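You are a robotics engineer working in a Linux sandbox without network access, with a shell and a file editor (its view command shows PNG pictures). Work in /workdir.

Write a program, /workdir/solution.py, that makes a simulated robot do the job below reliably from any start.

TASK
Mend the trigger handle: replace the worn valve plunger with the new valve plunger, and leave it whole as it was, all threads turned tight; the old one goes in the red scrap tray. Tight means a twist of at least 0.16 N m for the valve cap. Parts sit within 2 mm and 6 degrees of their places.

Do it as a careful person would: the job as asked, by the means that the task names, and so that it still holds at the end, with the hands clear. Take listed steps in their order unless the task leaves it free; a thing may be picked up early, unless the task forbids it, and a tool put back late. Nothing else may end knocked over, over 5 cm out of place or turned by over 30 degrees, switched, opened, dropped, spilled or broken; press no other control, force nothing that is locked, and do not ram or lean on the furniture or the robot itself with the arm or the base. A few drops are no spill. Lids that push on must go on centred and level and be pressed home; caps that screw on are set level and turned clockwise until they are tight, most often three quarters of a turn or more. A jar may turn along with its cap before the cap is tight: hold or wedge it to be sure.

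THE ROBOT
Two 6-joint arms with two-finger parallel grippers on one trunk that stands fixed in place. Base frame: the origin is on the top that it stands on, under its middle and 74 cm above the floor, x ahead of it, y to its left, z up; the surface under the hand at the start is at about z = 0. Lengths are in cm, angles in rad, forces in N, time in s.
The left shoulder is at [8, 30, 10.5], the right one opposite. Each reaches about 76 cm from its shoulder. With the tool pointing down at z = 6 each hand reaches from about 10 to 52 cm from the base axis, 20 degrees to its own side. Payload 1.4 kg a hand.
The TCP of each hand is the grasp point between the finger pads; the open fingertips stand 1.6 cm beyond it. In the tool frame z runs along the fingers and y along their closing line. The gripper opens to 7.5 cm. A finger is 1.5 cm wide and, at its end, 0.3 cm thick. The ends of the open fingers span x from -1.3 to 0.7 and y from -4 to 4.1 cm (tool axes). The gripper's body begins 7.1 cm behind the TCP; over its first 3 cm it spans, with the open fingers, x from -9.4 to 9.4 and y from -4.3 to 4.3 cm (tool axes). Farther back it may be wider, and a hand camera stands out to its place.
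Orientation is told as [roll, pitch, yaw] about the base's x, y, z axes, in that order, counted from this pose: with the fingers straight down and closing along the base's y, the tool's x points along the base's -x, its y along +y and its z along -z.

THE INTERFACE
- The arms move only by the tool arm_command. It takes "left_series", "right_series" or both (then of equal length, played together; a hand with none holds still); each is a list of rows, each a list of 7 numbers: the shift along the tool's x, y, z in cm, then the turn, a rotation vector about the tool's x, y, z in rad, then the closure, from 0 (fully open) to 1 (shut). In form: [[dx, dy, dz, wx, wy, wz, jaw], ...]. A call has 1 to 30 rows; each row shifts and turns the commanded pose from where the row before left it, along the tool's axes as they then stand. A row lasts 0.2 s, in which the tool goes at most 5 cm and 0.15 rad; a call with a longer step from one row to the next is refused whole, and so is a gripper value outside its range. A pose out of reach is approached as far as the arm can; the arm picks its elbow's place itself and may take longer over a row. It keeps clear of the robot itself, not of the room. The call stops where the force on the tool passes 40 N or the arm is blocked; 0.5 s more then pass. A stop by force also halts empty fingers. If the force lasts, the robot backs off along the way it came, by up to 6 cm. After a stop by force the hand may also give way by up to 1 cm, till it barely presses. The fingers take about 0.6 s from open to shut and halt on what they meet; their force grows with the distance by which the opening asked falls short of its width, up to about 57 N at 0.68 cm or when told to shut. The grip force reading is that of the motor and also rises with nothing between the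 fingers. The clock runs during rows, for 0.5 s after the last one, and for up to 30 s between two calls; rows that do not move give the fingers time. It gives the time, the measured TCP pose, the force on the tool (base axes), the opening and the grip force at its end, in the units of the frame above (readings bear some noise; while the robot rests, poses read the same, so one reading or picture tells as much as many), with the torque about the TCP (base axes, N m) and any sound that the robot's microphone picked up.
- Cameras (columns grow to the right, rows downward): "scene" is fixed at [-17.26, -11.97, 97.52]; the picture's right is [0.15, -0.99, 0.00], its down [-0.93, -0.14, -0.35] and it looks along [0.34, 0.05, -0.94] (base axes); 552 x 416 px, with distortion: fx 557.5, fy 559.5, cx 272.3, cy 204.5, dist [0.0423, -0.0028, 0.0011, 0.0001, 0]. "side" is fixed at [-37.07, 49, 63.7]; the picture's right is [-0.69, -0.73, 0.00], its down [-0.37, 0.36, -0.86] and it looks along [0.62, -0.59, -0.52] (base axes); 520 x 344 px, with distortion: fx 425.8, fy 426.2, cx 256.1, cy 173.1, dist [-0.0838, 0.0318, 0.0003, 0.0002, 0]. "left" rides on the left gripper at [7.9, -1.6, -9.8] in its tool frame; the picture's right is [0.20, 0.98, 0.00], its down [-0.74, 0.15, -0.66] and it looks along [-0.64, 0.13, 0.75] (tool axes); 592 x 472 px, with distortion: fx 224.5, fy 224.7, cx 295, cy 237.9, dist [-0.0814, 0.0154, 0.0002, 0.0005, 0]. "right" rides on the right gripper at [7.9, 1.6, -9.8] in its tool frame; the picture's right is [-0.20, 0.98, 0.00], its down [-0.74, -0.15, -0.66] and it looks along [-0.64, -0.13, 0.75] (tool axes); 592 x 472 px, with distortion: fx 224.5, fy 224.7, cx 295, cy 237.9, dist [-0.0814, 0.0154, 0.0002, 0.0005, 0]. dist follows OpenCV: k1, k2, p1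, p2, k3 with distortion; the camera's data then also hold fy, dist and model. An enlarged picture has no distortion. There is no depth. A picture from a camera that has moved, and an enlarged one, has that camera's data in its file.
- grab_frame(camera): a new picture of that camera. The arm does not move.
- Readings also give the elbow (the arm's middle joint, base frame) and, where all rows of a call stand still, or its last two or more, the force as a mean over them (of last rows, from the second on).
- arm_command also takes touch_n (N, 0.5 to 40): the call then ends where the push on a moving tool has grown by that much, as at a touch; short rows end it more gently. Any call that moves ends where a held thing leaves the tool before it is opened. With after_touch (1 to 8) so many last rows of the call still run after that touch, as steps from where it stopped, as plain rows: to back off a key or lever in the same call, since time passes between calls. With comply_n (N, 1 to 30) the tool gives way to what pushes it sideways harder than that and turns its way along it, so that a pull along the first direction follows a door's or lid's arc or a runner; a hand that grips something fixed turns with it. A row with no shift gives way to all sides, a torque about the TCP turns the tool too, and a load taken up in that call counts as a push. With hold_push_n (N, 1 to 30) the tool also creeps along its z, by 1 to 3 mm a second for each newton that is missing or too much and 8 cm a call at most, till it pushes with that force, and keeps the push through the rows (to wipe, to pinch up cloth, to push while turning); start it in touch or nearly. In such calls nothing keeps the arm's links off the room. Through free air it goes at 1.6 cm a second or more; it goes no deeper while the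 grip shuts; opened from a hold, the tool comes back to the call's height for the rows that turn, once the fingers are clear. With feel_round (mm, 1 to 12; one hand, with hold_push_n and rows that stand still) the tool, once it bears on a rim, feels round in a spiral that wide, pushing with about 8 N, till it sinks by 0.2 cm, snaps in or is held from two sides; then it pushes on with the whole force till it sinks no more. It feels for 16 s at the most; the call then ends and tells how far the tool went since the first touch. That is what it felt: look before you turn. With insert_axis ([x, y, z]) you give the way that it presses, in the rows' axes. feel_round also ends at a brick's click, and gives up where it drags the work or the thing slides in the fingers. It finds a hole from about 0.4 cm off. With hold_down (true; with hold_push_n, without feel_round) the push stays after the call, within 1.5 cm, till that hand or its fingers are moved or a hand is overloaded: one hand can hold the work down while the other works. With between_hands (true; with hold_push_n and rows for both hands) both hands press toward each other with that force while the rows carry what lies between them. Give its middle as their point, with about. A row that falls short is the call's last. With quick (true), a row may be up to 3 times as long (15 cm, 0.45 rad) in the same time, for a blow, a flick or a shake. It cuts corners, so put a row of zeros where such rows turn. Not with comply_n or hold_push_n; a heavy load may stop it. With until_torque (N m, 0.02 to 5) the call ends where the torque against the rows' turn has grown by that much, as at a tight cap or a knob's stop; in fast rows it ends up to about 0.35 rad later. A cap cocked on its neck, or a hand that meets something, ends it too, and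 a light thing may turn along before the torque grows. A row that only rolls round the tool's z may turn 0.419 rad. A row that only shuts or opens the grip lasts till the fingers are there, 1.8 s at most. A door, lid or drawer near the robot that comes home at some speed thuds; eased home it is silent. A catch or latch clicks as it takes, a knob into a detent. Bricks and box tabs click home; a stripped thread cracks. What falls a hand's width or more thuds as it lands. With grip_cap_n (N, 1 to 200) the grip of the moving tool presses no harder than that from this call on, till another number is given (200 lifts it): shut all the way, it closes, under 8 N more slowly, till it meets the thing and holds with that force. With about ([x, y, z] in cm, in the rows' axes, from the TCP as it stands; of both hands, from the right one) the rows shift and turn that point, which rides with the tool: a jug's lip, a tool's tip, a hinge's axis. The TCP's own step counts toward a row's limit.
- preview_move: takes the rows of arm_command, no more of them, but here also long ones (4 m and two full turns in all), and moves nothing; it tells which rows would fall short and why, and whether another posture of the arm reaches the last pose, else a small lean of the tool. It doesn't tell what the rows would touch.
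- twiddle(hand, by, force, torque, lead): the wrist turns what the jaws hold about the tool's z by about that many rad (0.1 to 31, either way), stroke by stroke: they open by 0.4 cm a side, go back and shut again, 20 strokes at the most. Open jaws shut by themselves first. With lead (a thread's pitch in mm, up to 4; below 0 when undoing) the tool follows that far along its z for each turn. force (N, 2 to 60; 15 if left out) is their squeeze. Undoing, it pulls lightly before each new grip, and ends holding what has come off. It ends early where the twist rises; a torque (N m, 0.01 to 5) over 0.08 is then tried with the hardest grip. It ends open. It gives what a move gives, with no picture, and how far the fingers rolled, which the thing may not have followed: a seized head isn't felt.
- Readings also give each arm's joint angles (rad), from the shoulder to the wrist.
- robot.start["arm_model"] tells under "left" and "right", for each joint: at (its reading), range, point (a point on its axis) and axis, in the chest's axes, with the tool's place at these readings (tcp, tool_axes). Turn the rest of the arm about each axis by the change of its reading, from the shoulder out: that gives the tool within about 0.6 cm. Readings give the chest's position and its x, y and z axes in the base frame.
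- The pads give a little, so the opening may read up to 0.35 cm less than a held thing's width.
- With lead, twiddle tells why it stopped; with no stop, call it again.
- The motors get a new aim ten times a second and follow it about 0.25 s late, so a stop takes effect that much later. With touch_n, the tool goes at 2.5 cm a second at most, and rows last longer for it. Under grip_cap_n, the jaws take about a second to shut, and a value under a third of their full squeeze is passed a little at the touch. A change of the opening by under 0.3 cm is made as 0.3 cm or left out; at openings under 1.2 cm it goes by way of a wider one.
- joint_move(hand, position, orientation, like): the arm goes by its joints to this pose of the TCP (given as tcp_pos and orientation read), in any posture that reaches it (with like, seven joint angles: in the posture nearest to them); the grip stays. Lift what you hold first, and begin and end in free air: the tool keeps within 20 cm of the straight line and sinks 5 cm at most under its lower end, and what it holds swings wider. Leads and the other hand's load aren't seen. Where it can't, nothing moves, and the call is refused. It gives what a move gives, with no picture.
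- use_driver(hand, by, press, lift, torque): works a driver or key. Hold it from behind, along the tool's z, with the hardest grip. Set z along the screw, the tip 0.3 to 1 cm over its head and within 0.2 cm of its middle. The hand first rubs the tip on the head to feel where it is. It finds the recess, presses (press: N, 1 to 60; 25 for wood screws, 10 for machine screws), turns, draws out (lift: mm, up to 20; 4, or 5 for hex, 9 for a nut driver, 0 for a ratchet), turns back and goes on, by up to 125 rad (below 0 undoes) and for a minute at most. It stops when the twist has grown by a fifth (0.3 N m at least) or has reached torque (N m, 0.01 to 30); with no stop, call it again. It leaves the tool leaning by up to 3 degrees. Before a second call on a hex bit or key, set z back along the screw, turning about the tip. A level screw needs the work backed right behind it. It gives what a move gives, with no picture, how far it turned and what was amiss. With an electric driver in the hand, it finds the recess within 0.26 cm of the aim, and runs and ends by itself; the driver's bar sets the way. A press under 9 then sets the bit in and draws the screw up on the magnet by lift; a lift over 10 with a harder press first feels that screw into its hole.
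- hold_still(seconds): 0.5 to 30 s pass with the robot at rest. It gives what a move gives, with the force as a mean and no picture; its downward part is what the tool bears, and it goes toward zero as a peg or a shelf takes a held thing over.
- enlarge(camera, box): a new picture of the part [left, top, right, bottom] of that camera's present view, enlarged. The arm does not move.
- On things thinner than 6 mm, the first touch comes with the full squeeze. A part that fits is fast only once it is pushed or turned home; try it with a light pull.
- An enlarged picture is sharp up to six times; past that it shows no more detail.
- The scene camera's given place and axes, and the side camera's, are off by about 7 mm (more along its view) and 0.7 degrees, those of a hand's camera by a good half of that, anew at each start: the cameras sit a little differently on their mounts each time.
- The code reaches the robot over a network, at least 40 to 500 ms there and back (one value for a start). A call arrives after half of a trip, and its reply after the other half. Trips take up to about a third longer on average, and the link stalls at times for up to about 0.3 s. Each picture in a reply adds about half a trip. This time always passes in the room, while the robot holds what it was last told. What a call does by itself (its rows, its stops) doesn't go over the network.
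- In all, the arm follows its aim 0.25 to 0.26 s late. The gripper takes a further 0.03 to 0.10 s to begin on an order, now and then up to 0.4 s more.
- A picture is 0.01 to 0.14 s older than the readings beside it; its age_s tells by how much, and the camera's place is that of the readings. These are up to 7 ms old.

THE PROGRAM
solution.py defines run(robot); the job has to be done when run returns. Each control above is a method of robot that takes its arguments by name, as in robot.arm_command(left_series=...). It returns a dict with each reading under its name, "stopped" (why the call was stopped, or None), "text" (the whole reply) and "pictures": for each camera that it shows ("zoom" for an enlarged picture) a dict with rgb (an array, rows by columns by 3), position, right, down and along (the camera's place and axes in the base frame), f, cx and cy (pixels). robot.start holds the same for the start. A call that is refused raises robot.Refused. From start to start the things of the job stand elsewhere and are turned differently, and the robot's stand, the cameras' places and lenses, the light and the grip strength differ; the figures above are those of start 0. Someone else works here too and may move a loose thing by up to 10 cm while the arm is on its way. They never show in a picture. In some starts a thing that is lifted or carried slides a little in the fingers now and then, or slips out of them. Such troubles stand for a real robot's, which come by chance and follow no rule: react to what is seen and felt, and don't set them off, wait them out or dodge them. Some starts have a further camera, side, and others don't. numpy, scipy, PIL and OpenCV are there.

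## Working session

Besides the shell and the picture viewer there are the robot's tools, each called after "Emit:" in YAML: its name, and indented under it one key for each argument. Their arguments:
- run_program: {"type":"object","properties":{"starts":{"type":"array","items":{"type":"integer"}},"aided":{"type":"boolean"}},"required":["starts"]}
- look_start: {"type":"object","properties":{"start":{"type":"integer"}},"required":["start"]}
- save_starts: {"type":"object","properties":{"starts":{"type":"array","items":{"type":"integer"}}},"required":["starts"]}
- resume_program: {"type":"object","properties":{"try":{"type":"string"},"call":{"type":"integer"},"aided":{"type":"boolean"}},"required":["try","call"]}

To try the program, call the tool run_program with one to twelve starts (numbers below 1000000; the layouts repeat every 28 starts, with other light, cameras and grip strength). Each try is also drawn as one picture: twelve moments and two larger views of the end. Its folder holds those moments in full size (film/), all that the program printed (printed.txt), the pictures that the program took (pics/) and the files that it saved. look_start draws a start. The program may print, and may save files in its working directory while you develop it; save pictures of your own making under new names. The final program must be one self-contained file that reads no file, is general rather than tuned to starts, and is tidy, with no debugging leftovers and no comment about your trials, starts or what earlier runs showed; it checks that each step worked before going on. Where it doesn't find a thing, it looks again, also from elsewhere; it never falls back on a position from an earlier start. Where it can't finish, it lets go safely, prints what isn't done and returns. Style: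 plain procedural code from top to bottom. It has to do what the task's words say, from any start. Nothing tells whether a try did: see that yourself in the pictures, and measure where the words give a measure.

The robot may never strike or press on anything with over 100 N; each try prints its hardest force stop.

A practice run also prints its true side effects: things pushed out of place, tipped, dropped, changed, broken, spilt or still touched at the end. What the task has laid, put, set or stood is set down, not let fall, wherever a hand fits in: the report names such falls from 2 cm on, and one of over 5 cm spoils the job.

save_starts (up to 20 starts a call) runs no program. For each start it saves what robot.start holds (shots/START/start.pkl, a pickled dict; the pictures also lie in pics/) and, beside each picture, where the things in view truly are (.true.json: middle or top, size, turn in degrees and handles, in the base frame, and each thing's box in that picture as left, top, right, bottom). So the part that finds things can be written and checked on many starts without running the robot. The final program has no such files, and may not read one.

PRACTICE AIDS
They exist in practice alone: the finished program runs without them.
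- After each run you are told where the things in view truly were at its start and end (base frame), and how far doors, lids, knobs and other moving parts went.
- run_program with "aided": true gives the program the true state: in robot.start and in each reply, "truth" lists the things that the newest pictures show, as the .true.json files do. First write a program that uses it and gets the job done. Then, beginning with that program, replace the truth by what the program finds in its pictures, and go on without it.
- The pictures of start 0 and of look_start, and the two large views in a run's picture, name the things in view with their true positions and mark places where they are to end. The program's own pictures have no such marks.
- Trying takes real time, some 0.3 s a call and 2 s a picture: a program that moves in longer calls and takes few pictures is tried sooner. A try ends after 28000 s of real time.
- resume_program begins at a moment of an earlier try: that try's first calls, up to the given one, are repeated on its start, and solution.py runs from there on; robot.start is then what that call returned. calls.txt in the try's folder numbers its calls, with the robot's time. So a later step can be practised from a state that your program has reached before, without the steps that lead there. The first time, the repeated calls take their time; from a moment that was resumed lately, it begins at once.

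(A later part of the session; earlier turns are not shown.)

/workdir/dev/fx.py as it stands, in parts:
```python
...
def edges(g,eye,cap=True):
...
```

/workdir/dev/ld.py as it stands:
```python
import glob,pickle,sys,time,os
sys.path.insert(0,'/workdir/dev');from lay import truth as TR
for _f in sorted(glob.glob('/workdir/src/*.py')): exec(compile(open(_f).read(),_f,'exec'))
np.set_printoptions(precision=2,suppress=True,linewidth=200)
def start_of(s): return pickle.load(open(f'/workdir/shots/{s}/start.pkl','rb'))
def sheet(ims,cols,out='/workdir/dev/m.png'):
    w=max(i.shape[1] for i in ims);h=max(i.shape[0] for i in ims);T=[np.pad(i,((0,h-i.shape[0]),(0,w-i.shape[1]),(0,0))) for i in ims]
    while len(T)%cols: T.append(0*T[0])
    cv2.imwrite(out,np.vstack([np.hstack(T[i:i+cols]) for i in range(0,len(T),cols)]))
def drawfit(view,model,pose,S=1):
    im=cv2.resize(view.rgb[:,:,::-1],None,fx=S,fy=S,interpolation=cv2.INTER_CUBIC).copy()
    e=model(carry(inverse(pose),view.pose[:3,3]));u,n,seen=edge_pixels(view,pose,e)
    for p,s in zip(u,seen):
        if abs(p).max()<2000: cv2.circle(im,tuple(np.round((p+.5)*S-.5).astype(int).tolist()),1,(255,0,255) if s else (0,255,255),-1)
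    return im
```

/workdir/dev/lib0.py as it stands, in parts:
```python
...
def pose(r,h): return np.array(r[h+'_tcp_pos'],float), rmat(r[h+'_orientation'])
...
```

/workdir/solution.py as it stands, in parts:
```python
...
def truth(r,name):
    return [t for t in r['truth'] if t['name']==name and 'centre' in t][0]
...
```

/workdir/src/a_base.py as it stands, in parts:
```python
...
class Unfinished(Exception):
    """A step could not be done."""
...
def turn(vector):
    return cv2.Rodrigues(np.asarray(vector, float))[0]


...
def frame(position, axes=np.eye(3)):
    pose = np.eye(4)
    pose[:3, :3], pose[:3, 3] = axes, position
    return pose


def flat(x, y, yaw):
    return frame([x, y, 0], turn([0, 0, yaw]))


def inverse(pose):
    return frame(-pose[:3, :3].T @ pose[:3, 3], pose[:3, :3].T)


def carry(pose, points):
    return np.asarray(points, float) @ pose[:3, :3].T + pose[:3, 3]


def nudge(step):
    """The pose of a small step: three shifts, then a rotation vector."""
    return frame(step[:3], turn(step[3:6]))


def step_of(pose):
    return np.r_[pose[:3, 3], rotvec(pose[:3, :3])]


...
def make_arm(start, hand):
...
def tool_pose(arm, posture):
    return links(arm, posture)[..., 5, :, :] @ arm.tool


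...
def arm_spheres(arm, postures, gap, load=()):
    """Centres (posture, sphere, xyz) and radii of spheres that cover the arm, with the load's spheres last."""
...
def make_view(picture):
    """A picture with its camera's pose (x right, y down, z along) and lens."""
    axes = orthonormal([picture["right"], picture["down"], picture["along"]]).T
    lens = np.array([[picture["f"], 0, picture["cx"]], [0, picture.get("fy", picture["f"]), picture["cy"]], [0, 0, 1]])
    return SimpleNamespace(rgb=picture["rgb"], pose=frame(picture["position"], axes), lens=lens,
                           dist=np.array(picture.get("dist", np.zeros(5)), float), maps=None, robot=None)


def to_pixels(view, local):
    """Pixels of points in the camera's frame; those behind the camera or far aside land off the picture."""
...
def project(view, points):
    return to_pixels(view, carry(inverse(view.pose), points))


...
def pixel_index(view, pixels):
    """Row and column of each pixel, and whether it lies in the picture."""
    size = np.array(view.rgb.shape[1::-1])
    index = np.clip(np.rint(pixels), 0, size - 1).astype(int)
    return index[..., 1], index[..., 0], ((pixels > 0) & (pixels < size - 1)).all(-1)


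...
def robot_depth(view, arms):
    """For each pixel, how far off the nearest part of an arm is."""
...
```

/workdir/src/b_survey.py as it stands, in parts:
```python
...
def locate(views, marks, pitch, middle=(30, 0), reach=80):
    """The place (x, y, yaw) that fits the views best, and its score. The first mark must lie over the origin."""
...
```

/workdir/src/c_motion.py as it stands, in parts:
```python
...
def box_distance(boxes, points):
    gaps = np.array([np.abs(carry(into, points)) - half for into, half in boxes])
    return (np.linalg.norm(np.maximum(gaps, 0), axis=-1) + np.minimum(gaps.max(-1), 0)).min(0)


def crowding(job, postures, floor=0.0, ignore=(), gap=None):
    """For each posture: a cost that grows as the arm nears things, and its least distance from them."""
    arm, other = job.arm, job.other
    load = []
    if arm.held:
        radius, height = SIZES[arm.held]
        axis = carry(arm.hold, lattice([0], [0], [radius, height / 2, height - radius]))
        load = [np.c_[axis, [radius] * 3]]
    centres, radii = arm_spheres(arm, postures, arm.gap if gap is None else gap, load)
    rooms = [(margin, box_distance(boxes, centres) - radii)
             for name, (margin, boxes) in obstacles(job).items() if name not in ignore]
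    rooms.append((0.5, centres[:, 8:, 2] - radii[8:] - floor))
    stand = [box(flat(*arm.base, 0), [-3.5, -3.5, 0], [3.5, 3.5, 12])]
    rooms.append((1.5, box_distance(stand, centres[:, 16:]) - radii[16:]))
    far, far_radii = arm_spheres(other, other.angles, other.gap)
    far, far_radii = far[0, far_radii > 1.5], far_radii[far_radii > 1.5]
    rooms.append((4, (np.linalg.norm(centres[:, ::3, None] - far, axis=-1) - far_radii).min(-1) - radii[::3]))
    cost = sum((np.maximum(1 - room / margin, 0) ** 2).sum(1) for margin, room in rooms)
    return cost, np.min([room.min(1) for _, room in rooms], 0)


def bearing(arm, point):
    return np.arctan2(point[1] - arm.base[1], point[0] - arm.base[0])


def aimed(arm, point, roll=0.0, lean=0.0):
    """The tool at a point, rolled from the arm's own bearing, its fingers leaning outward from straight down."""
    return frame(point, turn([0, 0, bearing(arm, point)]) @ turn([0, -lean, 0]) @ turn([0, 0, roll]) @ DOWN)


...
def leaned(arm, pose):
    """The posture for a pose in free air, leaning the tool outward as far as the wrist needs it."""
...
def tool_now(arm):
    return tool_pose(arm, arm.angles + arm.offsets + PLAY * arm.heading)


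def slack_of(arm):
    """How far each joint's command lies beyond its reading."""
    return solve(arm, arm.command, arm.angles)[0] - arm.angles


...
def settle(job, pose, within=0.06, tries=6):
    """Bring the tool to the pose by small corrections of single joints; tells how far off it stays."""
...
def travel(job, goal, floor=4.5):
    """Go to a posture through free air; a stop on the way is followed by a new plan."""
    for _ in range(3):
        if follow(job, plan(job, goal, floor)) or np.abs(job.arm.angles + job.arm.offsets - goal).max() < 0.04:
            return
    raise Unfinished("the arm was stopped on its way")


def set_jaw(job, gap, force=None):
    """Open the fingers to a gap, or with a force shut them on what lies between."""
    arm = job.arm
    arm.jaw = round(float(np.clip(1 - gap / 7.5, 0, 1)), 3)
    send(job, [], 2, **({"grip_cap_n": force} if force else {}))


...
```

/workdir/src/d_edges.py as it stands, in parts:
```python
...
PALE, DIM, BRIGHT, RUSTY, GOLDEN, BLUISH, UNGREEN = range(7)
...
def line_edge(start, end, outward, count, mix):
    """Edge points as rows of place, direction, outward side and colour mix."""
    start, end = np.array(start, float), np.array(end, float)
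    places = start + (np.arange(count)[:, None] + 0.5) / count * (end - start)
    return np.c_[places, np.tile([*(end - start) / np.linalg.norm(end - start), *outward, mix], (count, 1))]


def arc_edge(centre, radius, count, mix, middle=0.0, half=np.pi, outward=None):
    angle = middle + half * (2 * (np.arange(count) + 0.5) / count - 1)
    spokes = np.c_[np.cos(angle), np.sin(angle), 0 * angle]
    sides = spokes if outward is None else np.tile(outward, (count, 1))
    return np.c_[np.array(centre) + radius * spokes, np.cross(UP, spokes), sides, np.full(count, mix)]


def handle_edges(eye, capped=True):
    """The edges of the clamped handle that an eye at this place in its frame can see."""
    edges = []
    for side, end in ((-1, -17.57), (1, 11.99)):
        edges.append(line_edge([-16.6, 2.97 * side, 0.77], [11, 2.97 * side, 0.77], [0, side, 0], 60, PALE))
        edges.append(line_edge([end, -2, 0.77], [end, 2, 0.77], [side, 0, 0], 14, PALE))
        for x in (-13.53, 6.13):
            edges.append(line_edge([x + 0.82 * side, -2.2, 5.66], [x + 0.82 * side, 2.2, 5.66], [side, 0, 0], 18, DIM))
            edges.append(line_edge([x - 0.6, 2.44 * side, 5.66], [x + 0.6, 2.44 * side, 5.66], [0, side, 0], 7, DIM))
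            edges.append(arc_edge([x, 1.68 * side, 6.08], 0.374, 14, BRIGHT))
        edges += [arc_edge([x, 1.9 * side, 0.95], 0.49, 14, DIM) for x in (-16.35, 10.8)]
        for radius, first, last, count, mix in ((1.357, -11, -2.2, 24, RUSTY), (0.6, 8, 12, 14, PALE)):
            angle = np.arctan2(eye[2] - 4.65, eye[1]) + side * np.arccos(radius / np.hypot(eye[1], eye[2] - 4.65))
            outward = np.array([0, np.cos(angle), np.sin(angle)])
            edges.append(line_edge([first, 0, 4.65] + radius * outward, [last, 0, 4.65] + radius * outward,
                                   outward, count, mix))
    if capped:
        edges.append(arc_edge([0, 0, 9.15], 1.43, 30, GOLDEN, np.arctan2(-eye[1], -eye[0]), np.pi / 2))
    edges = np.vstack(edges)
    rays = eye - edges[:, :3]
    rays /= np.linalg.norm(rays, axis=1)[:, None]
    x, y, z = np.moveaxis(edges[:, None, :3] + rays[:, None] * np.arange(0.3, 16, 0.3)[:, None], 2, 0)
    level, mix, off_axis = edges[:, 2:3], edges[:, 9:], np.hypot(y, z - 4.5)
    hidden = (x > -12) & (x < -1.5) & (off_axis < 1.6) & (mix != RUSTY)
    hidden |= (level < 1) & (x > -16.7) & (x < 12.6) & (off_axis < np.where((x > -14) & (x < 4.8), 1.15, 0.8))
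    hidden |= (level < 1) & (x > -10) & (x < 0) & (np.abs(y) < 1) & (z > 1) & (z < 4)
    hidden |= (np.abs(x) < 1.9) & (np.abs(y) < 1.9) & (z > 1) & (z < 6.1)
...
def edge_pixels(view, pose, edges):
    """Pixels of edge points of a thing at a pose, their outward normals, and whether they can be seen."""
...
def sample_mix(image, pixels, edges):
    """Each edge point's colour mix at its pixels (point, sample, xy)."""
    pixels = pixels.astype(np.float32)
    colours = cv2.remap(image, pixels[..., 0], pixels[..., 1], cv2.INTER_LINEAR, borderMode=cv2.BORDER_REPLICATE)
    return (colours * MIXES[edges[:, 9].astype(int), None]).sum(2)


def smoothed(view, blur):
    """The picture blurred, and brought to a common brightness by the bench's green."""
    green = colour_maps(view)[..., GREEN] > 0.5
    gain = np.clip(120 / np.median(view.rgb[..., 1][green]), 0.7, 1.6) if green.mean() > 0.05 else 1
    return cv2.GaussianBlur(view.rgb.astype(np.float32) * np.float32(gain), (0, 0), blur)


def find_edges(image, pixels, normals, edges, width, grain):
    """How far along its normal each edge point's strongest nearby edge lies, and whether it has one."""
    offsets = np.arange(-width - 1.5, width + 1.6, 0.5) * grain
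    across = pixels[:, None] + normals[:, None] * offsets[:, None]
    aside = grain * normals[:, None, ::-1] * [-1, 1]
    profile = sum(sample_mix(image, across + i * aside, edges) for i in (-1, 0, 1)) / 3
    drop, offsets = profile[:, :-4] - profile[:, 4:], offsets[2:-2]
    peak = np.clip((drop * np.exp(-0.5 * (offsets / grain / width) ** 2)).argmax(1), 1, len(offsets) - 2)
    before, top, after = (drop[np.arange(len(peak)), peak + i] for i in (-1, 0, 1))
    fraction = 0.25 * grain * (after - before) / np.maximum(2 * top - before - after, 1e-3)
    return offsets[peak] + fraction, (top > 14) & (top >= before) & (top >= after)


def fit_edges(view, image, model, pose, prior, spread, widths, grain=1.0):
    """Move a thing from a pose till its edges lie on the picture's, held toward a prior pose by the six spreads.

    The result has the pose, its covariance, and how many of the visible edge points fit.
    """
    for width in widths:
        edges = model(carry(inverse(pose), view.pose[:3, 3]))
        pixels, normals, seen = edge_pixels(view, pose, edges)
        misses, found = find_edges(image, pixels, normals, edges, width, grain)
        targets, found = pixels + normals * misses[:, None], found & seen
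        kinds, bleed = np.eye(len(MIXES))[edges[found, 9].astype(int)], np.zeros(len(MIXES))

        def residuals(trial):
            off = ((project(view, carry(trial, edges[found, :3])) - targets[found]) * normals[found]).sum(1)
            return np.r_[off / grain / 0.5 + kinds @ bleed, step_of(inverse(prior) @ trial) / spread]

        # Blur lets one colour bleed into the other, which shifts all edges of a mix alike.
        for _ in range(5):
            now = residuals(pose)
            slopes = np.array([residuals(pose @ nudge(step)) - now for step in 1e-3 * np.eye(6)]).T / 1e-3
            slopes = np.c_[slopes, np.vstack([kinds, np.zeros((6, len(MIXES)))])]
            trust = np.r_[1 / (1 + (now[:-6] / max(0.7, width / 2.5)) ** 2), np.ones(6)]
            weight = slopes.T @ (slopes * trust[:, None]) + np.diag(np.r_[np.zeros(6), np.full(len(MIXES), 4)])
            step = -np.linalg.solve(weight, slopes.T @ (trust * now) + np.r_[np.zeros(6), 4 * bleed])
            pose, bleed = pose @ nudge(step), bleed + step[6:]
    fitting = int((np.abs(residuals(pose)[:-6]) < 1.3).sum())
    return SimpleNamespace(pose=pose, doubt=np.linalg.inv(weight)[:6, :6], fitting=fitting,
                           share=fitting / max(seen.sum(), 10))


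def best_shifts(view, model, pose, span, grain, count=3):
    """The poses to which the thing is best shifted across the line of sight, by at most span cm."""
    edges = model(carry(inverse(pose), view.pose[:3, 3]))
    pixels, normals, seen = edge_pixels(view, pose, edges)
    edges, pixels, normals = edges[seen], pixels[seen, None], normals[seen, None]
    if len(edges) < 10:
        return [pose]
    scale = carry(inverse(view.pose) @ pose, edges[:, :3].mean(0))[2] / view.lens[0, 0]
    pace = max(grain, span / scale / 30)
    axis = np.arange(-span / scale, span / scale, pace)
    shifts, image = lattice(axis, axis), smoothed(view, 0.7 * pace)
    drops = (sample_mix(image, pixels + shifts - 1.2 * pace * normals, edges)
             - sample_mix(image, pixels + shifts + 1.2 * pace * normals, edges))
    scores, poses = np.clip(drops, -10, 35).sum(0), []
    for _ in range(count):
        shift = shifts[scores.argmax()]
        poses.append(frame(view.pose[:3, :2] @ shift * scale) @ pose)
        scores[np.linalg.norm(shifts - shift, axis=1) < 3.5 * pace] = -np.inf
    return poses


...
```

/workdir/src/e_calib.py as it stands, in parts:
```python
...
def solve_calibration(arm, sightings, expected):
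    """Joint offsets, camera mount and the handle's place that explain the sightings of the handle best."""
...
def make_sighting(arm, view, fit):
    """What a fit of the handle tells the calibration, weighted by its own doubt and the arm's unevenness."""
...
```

View /workdir/dev/m.png

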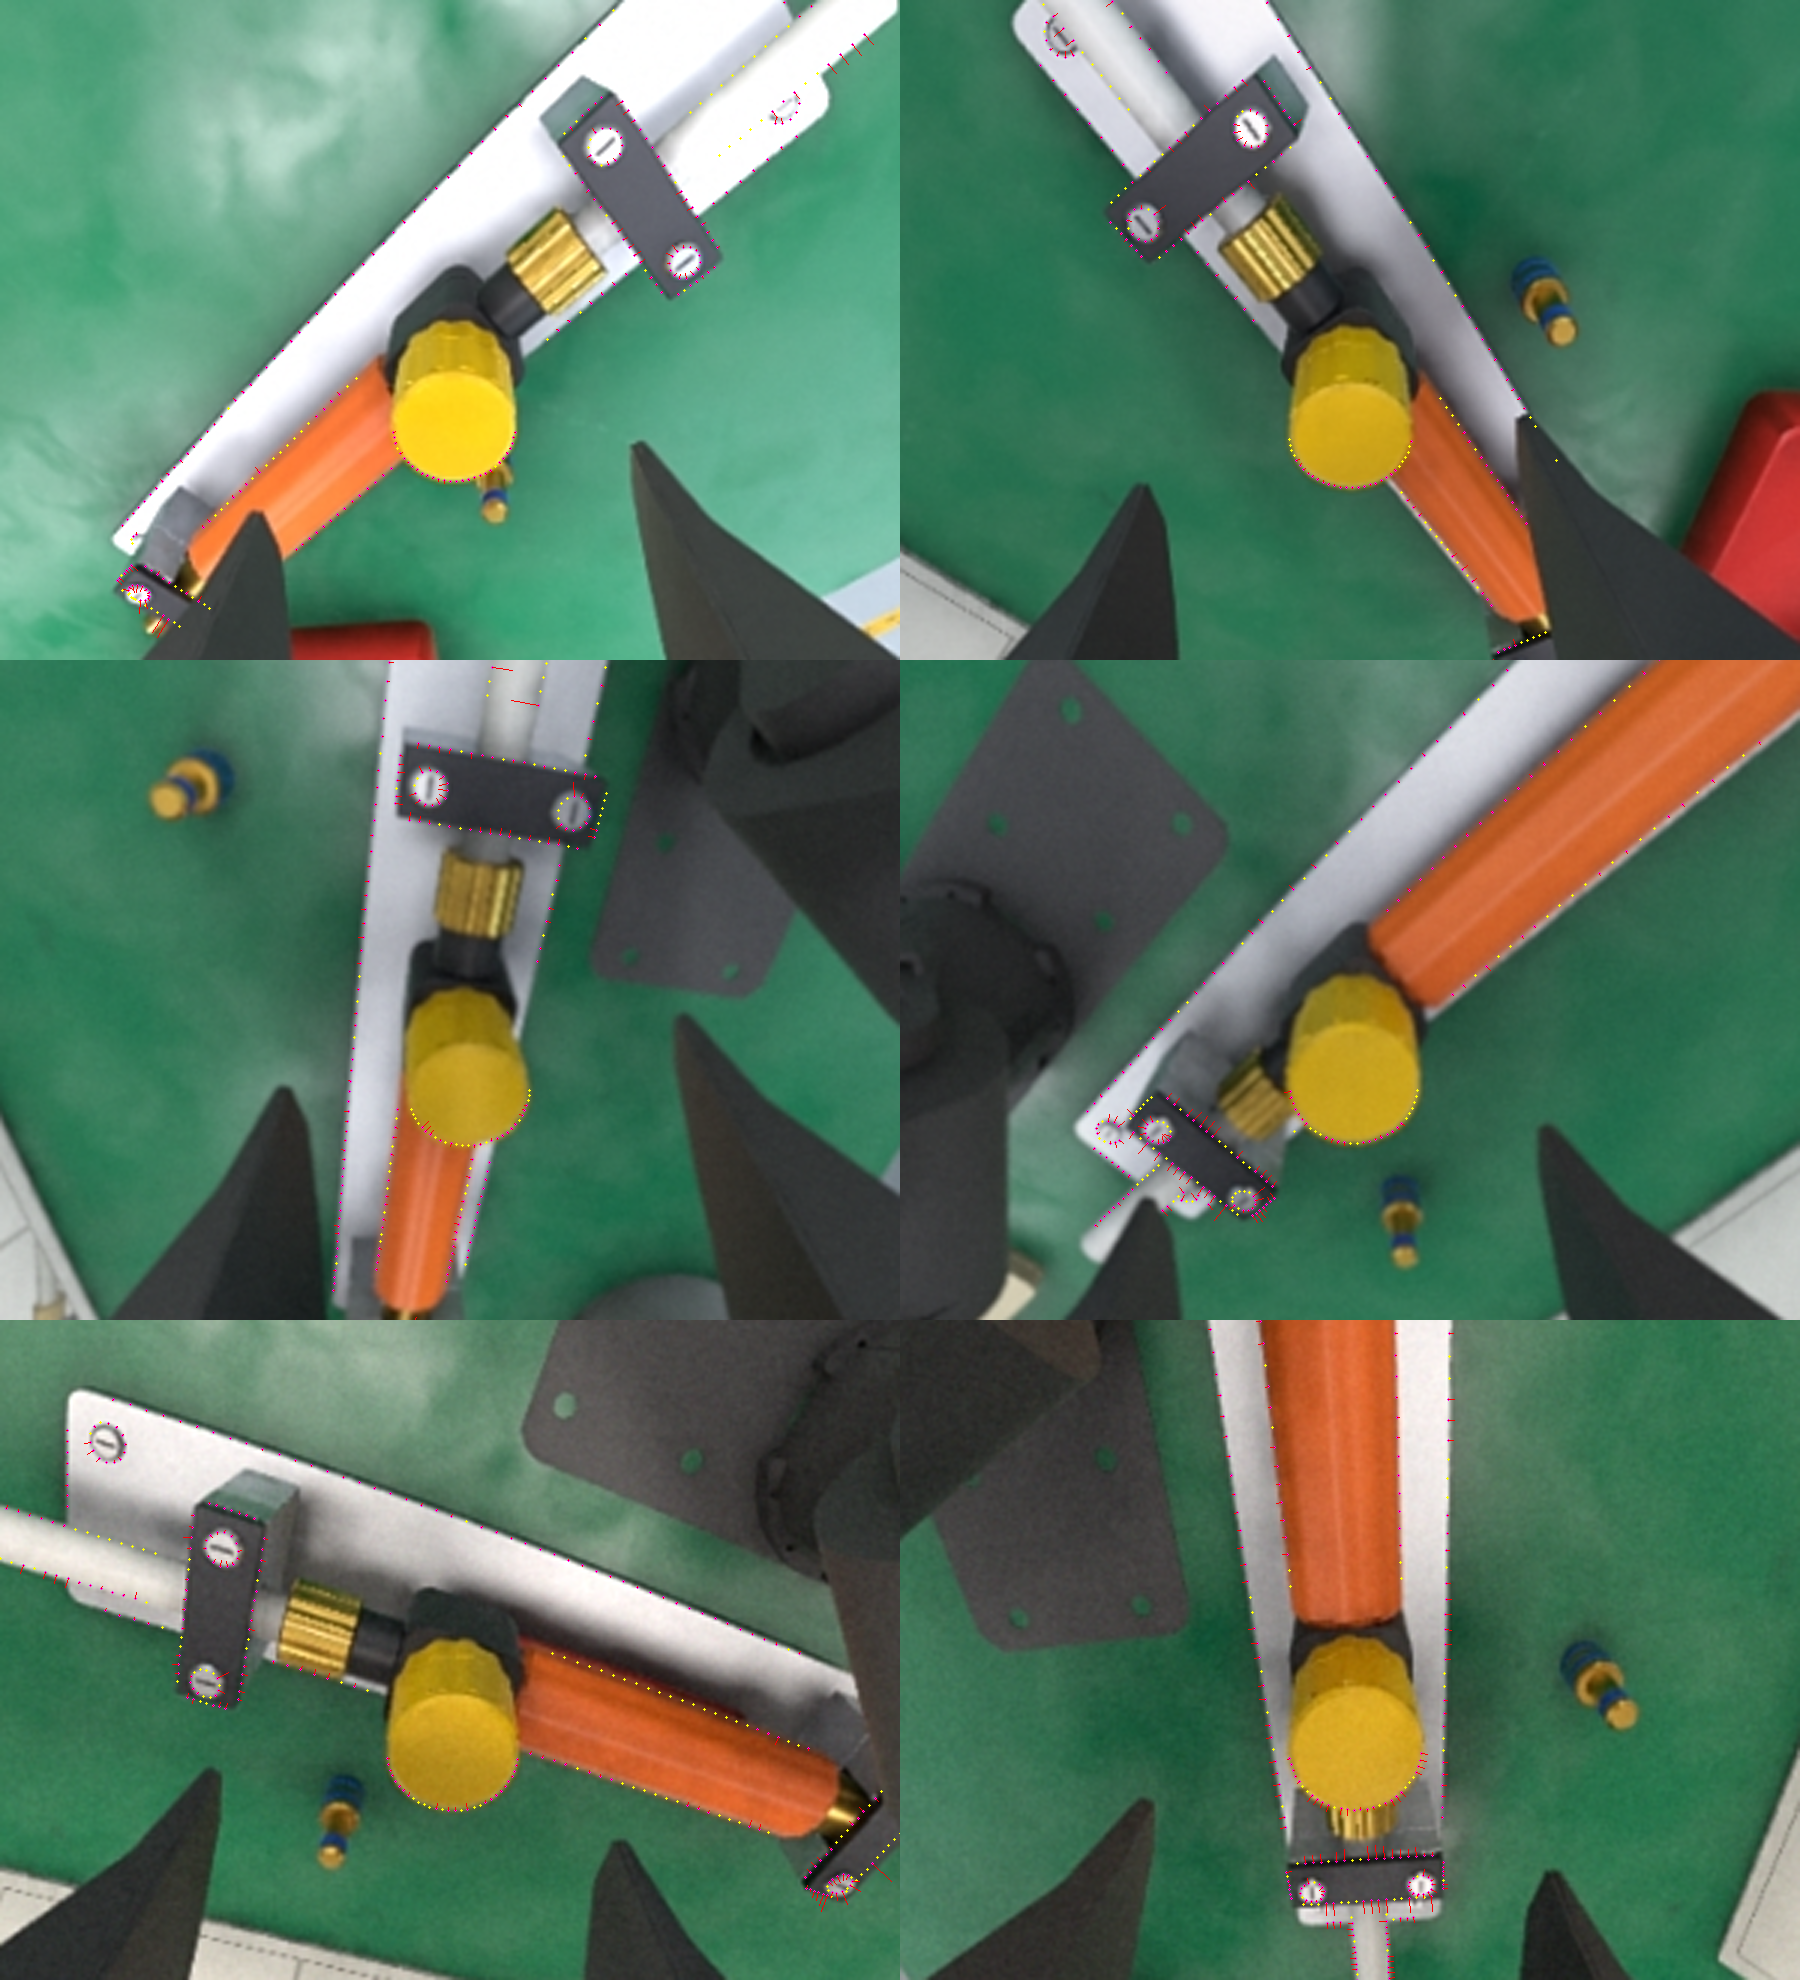

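```bash
cd /workdir; python - <<'E'
s=open('src/d_edges.py').read()
a=s.index('    peak = np.clip(');b=s.index('\n\n\ndef fit_edges')
s=s[:a]+'''    peaks = (drop[:, 1:-1] >= drop[:, :-2]) & (drop[:, 1:-1] >= drop[:, 2:]) & (drop[:, 1:-1] > 12)
    peak = 1 + (peaks * drop[:, 1:-1] * np.exp(-0.5 * (offsets[1:-1] / grain / width) ** 2)).argmax(1)
    before, top, after = (drop[np.arange(len(peak)), peak + i] for i in (-1, 0, 1))
    fraction = 0.25 * grain * (after - before) / np.maximum(2 * top - before - after, 1e-3)
    return offsets[peak] + np.clip(fraction, -grain, grain), peaks.any(1)'''+s[b:]
a=s.index('    edges = []\n    for side, end');b=s.index('    edges = np.vstack(edges)')
s=s[:a]+'''    edges, g = [], HG
    for side, end in ((-1, g['px0']), (1, g['px1'])):
        edges.append(line_edge([-16.6, g['pw'] * side, g['pz']], [11, g['pw'] * side, g['pz']], [0, side, 0], 60, PALE))
        edges.append(line_edge([end, -2, g['pz']], [end, 2, g['pz']], [side, 0, 0], 14, PALE))
        for x in (g['ca'], g['cb']):
            z = g['cz0'] if side * (eye[0] - x) > 0.8 else g['cz']
            edges.append(line_edge([x + g['cl'] * side, -2.2, z], [x + g['cl'] * side, 2.2, z], [side, 0, 0], 18, DIM))
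            z = g['cz0'] if side * eye[1] > 2.4 else g['cz']
            edges.append(line_edge([x - 0.6, g['cw'] * side, z], [x + 0.6, g['cw'] * side, z], [0, side, 0], 7, DIM))
            if abs(eye[0] - x) < eye[2]:
                edges.append(arc_edge([x, g['sy'] * side, g['sz']], g['sr'], 14, BRIGHT))
        angle = np.arctan2(eye[2] - g['oz'], eye[1]) + side * np.arccos(g['orad'] / np.hypot(eye[1], eye[2] - g['oz']))
        outward = np.array([0, np.cos(angle), np.sin(angle)])
        edges.append(line_edge([-11, 0, g['oz']] + g['orad'] * outward, [-2.2, 0, g['oz']] + g['orad'] * outward, outward, 24, RUSTY))
    if capped:
        edges.append(arc_edge([0, 0, g['kz']], g['kr'], 30, GOLDEN, np.arctan2(-eye[1], -eye[0]), np.pi / 2))
'''+s[b:]
s=s.replace("def handle_edges(","HG = dict(px0=-17.57, px1=11.99, pw=2.97, pz=0.77, ca=-13.53, cb=6.13, cl=0.82, cw=2.44, cz=5.8, cz0=5.4, sy=1.68, sz=6.08, sr=0.374, orad=1.357, oz=4.65, kr=1.43, kz=9.15)\n\n\ndef handle_edges(")
open('src/d_edges.py','w').write(s)
E
python dev/t10.py
```

```text
005_start13  247/0.91 233/0.74 206/0.71 204/0.85 221/0.73 242/0.77 245/0.88 229/0.80 284/0.87 215/0.88 301/0.92 247/0.92 242/0.80 251/0.94 258/0.83 251/0.94 228/0.85 234/0.87 234/0.87 202/0.74 235/0.80 196/0.80 182/0.80 244/0.90 196/0.88 154/0.77 191/0.82 None 217/0.86 169/0.84 188/0.80 244/0.88
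 off [ 0.31  0.98 -0.24 -0.33  0.81 -4.85] mount [-0.    0.67  0.08  0.29  0.15  0.11] tcp [0.5  0.07 0.34] H [ 39.49 -24.71] m [ 1.8 16.5]
    valve err rms mm [0.73 0.54 1.18] max [2.1  1.66 3.79]
 off [ 0.21  0.22  0.9  -0.91  0.58 -5.23] mount [0.04 0.68 0.01 0.24 0.13 0.07] tcp [0.48 0.03 0.4 ] H [ 39.27 -24.72] m [1.9 4.3]
    valve err rms mm [0.87 0.64 1.17] max [2.3  1.88 3.47]
 off [ 0.29  0.76  0.06 -0.58  0.57 -4.77] mount [-0.02  0.65  0.07  0.42  0.05  0.03] tcp [0.45 0.1  0.32] H [ 39.49 -24.68] m [1.5 2.5]
    valve err rms mm [0.99 0.65 1.33] max [2.5  2.52 4.  ]
005_start0  210/0.80 230/0.78 184/0.57 200/0.84 185/0.57 185/0.56 194/0.88 176/0.58 173/0.56 180/0.67 240/0.76 195/0.82 219/0.81 207/0.78 195/0.82 204/0.78 188/0.65 201/0.76 194/0.80 185/0.80 196/0.75 148/0.64 145/0.57 202/0.77
 off [-0.22 -0.89  2.37  2.11 -0.94 -2.57] mount [-0.13  0.25  0.13  0.36 -0.02  0.02] tcp [0.18 0.18 0.01] H [ 12.51 -19.88] m [ 5.6 16.7]
    valve err rms mm [1.87 2.85 2.7 ] max [5.3  9.48 7.19]
 off [-0.39 -0.38  1.75  1.95 -0.41 -4.17] mount [-0.33  0.17  0.11  0.44  0.53  0.72] tcp [ 0.08  0.23 -0.03] H [ 13.03 -19.87] m [ 7.2 13. ]
    valve err rms mm [2.02 3.05 2.93] max [3.2  9.84 6.49]
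 off [-0.41 -2.75  2.67  2.45 -0.05 -5.16] mount [-0.42  0.34  0.24  0.63  0.75  1.73] tcp [ 0.26  0.3  -0.04] H [ 12.92 -20.3 ] m [6.3 8.7]
    valve err rms mm [2.04 3.22 3.6 ] max [ 3.34 10.25  6.35]
005_start22  154/0.59 150/0.57 154/0.56 217/0.86 153/0.55 143/0.61 146/0.55 224/0.96 216/0.97 222/0.97 225/0.98 176/0.72 176/0.69 148/0.55 172/0.64 156/0.59 138/0.55 159/0.61 156/0.66 141/0.59 165/0.69 122/0.55 141/0.92 147/0.56
 off [ 0.24  0.9  -0.07 -1.15  1.36  1.1 ] mount [-0.02  0.07  0.49 -0.73  0.33  0.26] tcp [ 0.48 -0.15 -0.22] H [15.28 20.04] m [ 4.6 17. ]
    valve err rms mm [1.49 1.51 3.33] max [3.44 3.87 7.05]
 off [ 0.06  0.54  0.98 -2.48  0.74 -0.15] mount [-0.05  0.43  0.49  0.2   0.22  0.19] tcp [ 0.6  -0.13 -0.11] H [15.3  19.89] m [3.1 8.7]
    valve err rms mm [1.46 1.44 3.45] max [3.42 3.13 7.32]
 off [ 0.11 -0.46  1.5  -2.34  0.51  0.12] mount [-0.01  0.48  0.73  0.44  0.27  0.21] tcp [ 0.74 -0.21 -0.29] H [15.07 20.04] m [2.8 5.2]
    valve err rms mm [1.93 1.78 4.39] max [4.55 3.9  8.85]
```

```bash
cd /workdir; python - <<'E'
s=open('src/d_edges.py').read()
a=s.index('def best_shifts');
s=s[:a]+'''def scatter_edges(view, model, guess, spread, blurs):
    """Poses near a guess whose edges lie on the picture's, found by scattering ever more finely; the best first."""
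    edges = model(carry(inverse(guess), view.pose[:3, 3]))
    _, normals, seen = edge_pixels(view, guess, edges)
    keep = np.flatnonzero(seen)[::1 + seen.sum() // 160]
    if len(keep) < 10:
        return [guess]
    edges, normals, middle = edges[keep], normals[keep, None], edges[keep, :3].mean(0)
    random, steps, into = np.random.default_rng(0), np.zeros((40, 6)), inverse(view.pose) @ guess
    for level, blur in enumerate(blurs):
        steps = np.vstack([steps, np.repeat(steps, 50, 0) + random.normal(size=(2000, 6)) * spread * 0.5 ** level])
        turns = Rotation.from_rotvec(steps[:, 3:]).as_matrix()
        points = ((edges[:, :3] - middle) @ turns.transpose(0, 2, 1)).transpose(1, 0, 2) + middle + steps[:, :3]
        pixels, image = to_pixels(view, carry(into, points)), smoothed(view, 0.7 * blur)
        drops = sample_mix(image, pixels - blur * normals, edges) - sample_mix(image, pixels + blur * normals, edges)
        scores = np.tanh(drops / 60).sum(0) - 0.5 * np.square(steps / (1.5 * spread)).sum(1)
        steps = steps[np.argsort(-scores)[:40]]
    return [guess @ frame(middle) @ nudge(step) @ frame(-middle) for step in steps[[0, 3, 10, 25, 39]]]


def fit_handle(view, guess, capped=True, rough=False):
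    """The handle's pose in a hand's view, or None."""
    def model(eye):
        return handle_edges(eye, capped)

    image, spread = smoothed(view, 0.6), np.array([3, 3, 3, 0.15, 0.15, 0.3])
    fits = [] if rough else [fit_edges(view, image, model, guess, guess, spread, (4, 3, 2, 1.5))]
    if rough or fits[0].share < 0.75:
        scatter = np.array([0.8, 0.8, 1, 0.05, 0.05, 0.05]) * (1 if rough else 0.4)
        for trial in scatter_edges(view, model, guess, scatter, (7, 5, 3.5, 2.5, 2) if rough else (4, 3, 2)):
            fits.append(fit_edges(view, image, model, trial, guess, spread, (4, 3, 2, 1.5)))
    best = max(fits, key=lambda fit: fit.fitting)
    return best if best.share > 0.62 and best.fitting > 80 else None

'''
open('src/d_edges.py','w').write(s)
E
time python dev/t10.py
```

```text
005_start13  248/0.92 236/0.75 207/0.72 204/0.85 221/0.73 243/0.77 245/0.88 258/0.88 284/0.87 215/0.88 301/0.92 248/0.92 256/0.83 251/0.94 260/0.84 251/0.94 228/0.85 234/0.87 233/0.87 203/0.74 236/0.81 195/0.79 182/0.80 244/0.90 196/0.88 155/0.78 191/0.82 None 203/0.79 171/0.85 199/0.86 245/0.88
 off [ 0.32  1.19 -0.48 -0.28  0.84 -4.82] mount [-0.02  0.67  0.06  0.29  0.18  0.14] tcp [0.48 0.08 0.35] H [ 39.55 -24.71] m [1.7 7.8]
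    valve err rms mm [0.53 0.56 1.23] max [1.6  2.01 5.54]
 off [ 0.25  0.73  0.17 -0.69  0.74 -5.13] mount [0.01 0.62 0.02 0.18 0.18 0.12] tcp [0.45 0.04 0.37] H [ 39.48 -24.72] m [2.  7.3]
    valve err rms mm [0.68 0.64 1.2 ] max [2.19 1.8  5.48]
 off [ 0.27  1.   -0.32 -0.41  0.62 -5.01] mount [0.   0.6  0.1  0.37 0.07 0.04] tcp [0.44 0.07 0.27] H [ 39.57 -24.7 ] m [1.4 1.7]
    valve err rms mm [0.87 0.65 1.41] max [2.47 2.4  6.21]
005_start0  209/0.79 250/0.84 231/0.71 200/0.84 229/0.71 249/0.75 194/0.88 234/0.76 234/0.75 171/0.63 241/0.77 195/0.82 218/0.81 209/0.79 199/0.85 205/0.78 189/0.65 200/0.76 194/0.80 201/0.82 213/0.82 148/0.64 224/0.81 202/0.77
 off [-0.22  0.83  2.09  1.85 -0.02 -2.81] mount [-0.22  0.35  0.23  0.07  0.13  0.19] tcp [0.36 0.27 0.05] H [ 13.01 -19.96] m [ 3.4 22.2]
    valve err rms mm [1.31 1.09 2.45] max [4.73 4.23 9.7 ]
 off [-0.56 -0.01  2.16  2.28 -0.06 -5.26] mount [-0.09  0.36  0.33  0.92  0.19  0.18] tcp [ 0.32  0.11 -0.13] H [ 12.94 -20.28] m [ 3.8 20.2]
    valve err rms mm [1.85 0.89 2.53] max [ 3.02  2.22 10.03]
 off [-0.26  0.39  3.06  1.48  0.47 -3.31] mount [-0.17  0.61  0.17  0.31  0.2   0.23] tcp [0.49 0.22 0.23] H [ 13.03 -20.17] m [2.3 5.3]
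    valve err rms mm [1.32 1.24 2.97] max [ 4.71  5.37 11.39]
005_start22  200/0.81 186/0.72 217/0.79 218/0.86 205/0.76 175/0.75 173/0.66 224/0.96 216/0.97 222/0.97 225/0.98 176/0.72 211/0.86 199/0.81 214/0.85 199/0.80 173/0.73 197/0.80 171/0.74 166/0.74 176/0.77 143/0.70 141/0.92 195/0.79
 off [ 0.06 -0.48  2.31 -3.47 -0.07  0.01] mount [0.08 0.77 0.72 0.74 0.31 0.19] tcp [ 0.88 -0.34 -0.13] H [15.04 19.84] m [1.7 9.2]
    valve err rms mm [0.69 0.97 1.33] max [2.32 2.3  3.61]
 off [ 0.04 -0.22  1.54 -2.66 -0.01 -0.16] mount [0.1  0.47 0.9  0.52 0.18 0.1 ] tcp [ 0.82 -0.31 -0.44] H [15.05 19.89] m [2.3 3.1]
    valve err rms mm [0.86 0.86 1.4 ] max [2.07 2.41 3.91]
 off [ 0.05 -0.56  1.42 -2.38  0.14 -0.18] mount [0.03 0.48 0.93 0.69 0.22 0.16] tcp [ 0.83 -0.26 -0.47] H [15.03 19.93] m [2.5 2.8]
    valve err rms mm [0.98 0.79 1.25] max [1.81 2.24 3.19]
real	0m41.972s
user	0m41.078s
sys	0m1.164s
```

```bash
cd /workdir; python - <<'E'
s=open('src/c_motion.py').read()
s=s.replace("""    far, far_radii = arm_spheres(other""","""    upper = np.linalg.norm(centres[:, 17:, None] - centres[:, None, :8], axis=-1) - radii[:8]
    rooms.append((1.5, upper.min(-1) - radii[17:]))
    far, far_radii = arm_spheres(other""").replace("box_distance(stand, centres[:, 16:]) - radii[16:]","box_distance(stand, centres[:, 17:]) - radii[17:]")
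open('src/c_motion.py','w').write(s)
E
cat >> src/e_calib.py <<'E'

def look(job, camera=None, box=None):
    """A new view; that of the working hand has its camera where the calibration puts it."""
    arm = job.arm
    camera = camera or arm.hand
    if box is None:
        view = make_view(job.robot.grab_frame(camera=camera)["pictures"][camera])
    else:
        view = make_view(job.robot.enlarge(camera=camera, box=box)["pictures"]["zoom"])
    if camera == arm.hand:
        view.pose = tool_now(arm) @ arm.mount @ inverse(arm.tcp) @ view.pose
    view.robot = robot_depth(view, [arm, job.other])
    return view


def hand_view(job, tool=None):
    """The working hand's camera as it stands, or with the tool at a pose; its picture is not a new one."""
    arm = job.arm
    view = make_view(job.robot.start["pictures"][arm.hand])
    view.pose = (tool_now(arm) if tool is None else tool) @ arm.mount @ arm.camera
    return view


def look_closely(job, point, width):
    """An enlarged view from the working hand that is so many cm wide at the point; None if that is out of sight."""
    view = hand_view(job)
    size, middle = np.array(view.rgb.shape[1::-1]), project(view, point)
    if not pixel_index(view, middle)[2]:
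        return None
    depth = carry(inverse(view.pose), point)[2]
    half = size / 2 * np.clip(width * view.lens[0, 0] / depth / size[0], 0.17, 0.9)
    middle = np.clip(middle, half, size - half)
    return look(job, box=np.rint(np.r_[middle - half, middle + half]).astype(int).tolist())


def viewpoint(job, roll, lean, height, back):
    """A free posture from which the hand's camera has the valve in sight, or None."""
    arm, valve = job.arm, job.places["handle"][:3, 3]
    outward = turn([0, 0, bearing(arm, valve)])[:, 0]
    for shift in (0, 2.5, -2.5, 5, -5):
        point = valve + height * UP + shift * outward - back * turn([0, 0, roll]) @ outward
        posture = leaned(arm, aimed(arm, point, roll, lean))
        if posture is not None and crowding(job, posture, 4.5)[0][0] < 0.5:
            return posture
    return None


def calibrate(job):
    """Look at the handle from all round, to learn how the true arm and camera differ from their readings."""
    arm, sightings = job.arm, []
    expected = step_of(job.places["handle"])[[0, 1, 5]]
    for view_from in ((0, 0.15, 16, 0), (0.8, 0.4, 20, 0), (1.3, 0.1, 14, 7), (1.5, 0, 13, 0), (0.6, 0, 12.5, 0),
                      (-0.8, 0.4, 20, 0), (-1.3, 0.1, 14, 7), (-1.5, 0, 13, 0), (-0.6, 0, 12.5, 0)):
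        roll, lean, height, back = view_from
        posture = viewpoint(job, roll, lean, height if sightings else max(height, 16), back)
        if posture is None:
            continue
        travel(job, posture)
        view = look(job)
        guess = job.places["handle"]
        if len(sightings) < 2:
            place, score = locate([view], HANDLE_PROBES, 0.6, guess[:2, 3], 8)
            guess = flat(*place) if score > 0.4 else guess
        fit = fit_handle(view, guess, rough=len(sightings) < 4)
        if fit:
            close = look_closely(job, carry(fit.pose, 7.6 * UP), 7)
            sightings.append(make_sighting(arm, view, fit))
            arm.offsets, arm.mount, job.places["handle"], misses = solve_calibration(arm, sightings, expected)
    if len(sightings) < 4:
        raise Unfinished("the hand's camera did not make out the handle")
    return sightings

E
cat > src/f_find.py <<'E'

def survey(job):
    """Find the handle, the leaflet and the tray, and take the arm that is nearer to the valve."""
    views = {name: make_view(picture) for name, picture in job.robot.start["pictures"].items()}
    for view in views.values():
        view.robot = robot_depth(view, [job.arm, job.other])
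    fixed = [views[name] for name in job.cameras]
    for name, marks, pitch, among, least in (("leaflet", LEAFLET_PROBES, 3, list(views.values()), 0.45),
                                             ("handle", HANDLE_PROBES, 1, fixed, 0.45),
                                             ("tray", TRAY_PROBES, 2, fixed, 0.5)):
        place, score = locate(among, marks, pitch)
        if score > least:
            job.places[name] = flat(*place)
    if "handle" not in job.places:
        raise Unfinished("the trigger handle was not found")
    if job.places["handle"][1, 3] > 0:
        job.arm, job.other = job.other, job.arm
    job.views = fixed


def make_job(robot):
    start = robot.start
    return SimpleNamespace(robot=robot, arm=make_arm(start, "right"), other=make_arm(start, "left"), places={},
                           valve_top=9.3, cameras=[name for name in ("scene", "side") if name in start["pictures"]])

E
cat > dev/harness.py <<'E'

# ================= development harness =================
import pickle,time,traceback
np.set_printoptions(precision=2,suppress=True,linewidth=220)
LOG=[];DEV=SimpleNamespace(truth={},clock=0,job=None,tag='',calls=0)
class Spy:
    def __init__(s,robot): s._r=robot;s.start=robot.start;s.Refused=robot.Refused;s.see(robot.start)
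    def see(s,r):
        DEV.clock=r.get('clock',DEV.clock);DEV.reply=r
        if 'truth' in r and r.get('pictures'):
            DEV.now={t['name']:t for t in r['truth'] if 'centre' in t};DEV.truth.update(DEV.now)
        if r is not s.start:
            ex=[l for l in r['text'].split('\n') if l and not l.startswith(('left','right','chest','clock','truth'))]
            if ex and not r.get('pictures'): print('   !!',DEV.clock,ex)
    def __getattr__(s,k):
        def f(**a):
            r=getattr(s._r,k)(**a);DEV.calls+=1;s.see(r);return r
        return f
def P(*a): print(f'[{DEV.clock:.0f}s c{DEV.calls}]',*a)
_look=look
def look(job,camera=None,box=None):
    v=_look(job,camera,box);a=job.arm
    LOG.append(dict(tag=DEV.tag,cam=camera or a.hand,box=box,jpg=cv2.imencode('.png',v.rgb)[1],pose=v.pose.copy(),lens=v.lens,dist=v.dist,angles=a.angles.copy(),heading=a.heading.copy(),slack=slack_of(a),tcp=a.tcp.copy(),offsets=a.offsets.copy(),mount=a.mount.copy(),gap=a.gap,held=a.held,hold=a.hold,truth=getattr(DEV,'now',{}),clock=DEV.clock,call=DEV.calls,places=dict(job.places)))
    return v
def state(job,tag=''):
    a=job.arm;t=tool_now(a)
    P(tag,'tcp',t[:3,3],'tilt',np.degrees(t[:2,2]).round(1),'slack',(slack_of(a)*1e3).round().astype(int),'F',a.force,'T',a.torque,'gap',a.gap)
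def save(): pickle.dump(LOG,open('log.pkl','wb'))
E
cat > dev/build.sh <<'E'
#!/bin/bash
cd /workdir
if [ -z "$1" ]; then cat src/*.py > solution.py; else cat src/*.py dev/harness.py "$@" > solution.py; fi
python -c "compile(open('solution.py').read(),'s','exec')"
E
chmod +x dev/build.sh
cat > dev/x1.py <<'E'
def run(robot):
    job=make_job(Spy(robot))
    try:
        survey(job);arm=job.arm
        P({k:step_of(v)[[0,1,5]] for k,v in job.places.items()})
        DEV.tag='cal';S=calibrate(job)
        o=solve_calibration(arm,S,step_of(job.places['handle'])[[0,1,5]])
        P('n',len(S),'off',np.degrees(arm.offsets),'mount',step_of(inverse(arm.camera)@arm.mount@arm.camera)*[1,1,1,57,57,57],'H',step_of(job.places['handle'])[[0,1,5]],o[3])
        T=DEV.truth;c=T['valve cap'];W=job.places['handle']@inverse(flat(*c['centre'][:2],np.radians(c['yaw'])))
        for k,n in(('leaflet','leaflet'),('tray','red scrap tray')): job.places[k]=W@flat(*T[n]['centre'][:2],np.radians(T[n]['yaw']))
        p=carry(W,[*T['new valve plunger']['centre'][:2],0]);job.places['new plunger']=frame(p);DEV.tag='stand'
        set_jaw(job,4)
        for roll,z in((-1.4,9),(-.7,12),(0,7.5),(.7,10),(1.4,8)):
            q=leaned(arm,aimed(arm,p+z*UP,roll))
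            if q is None or crowding(job,q)[1][0]<1: P('skip',roll);continue
            travel(job,q);state(job,'arrive');e=settle(job,tool_pose(arm,q));P('settled',round(e,2),'band',(arm.band*1e3).round().tolist())
            look(job);look_closely(job,p+2.2*UP,7)
    except Exception: traceback.print_exc(file=__import__('sys').stdout)
    save()
E
dev/build.sh dev/x1.py
```

```text
(no output)
```

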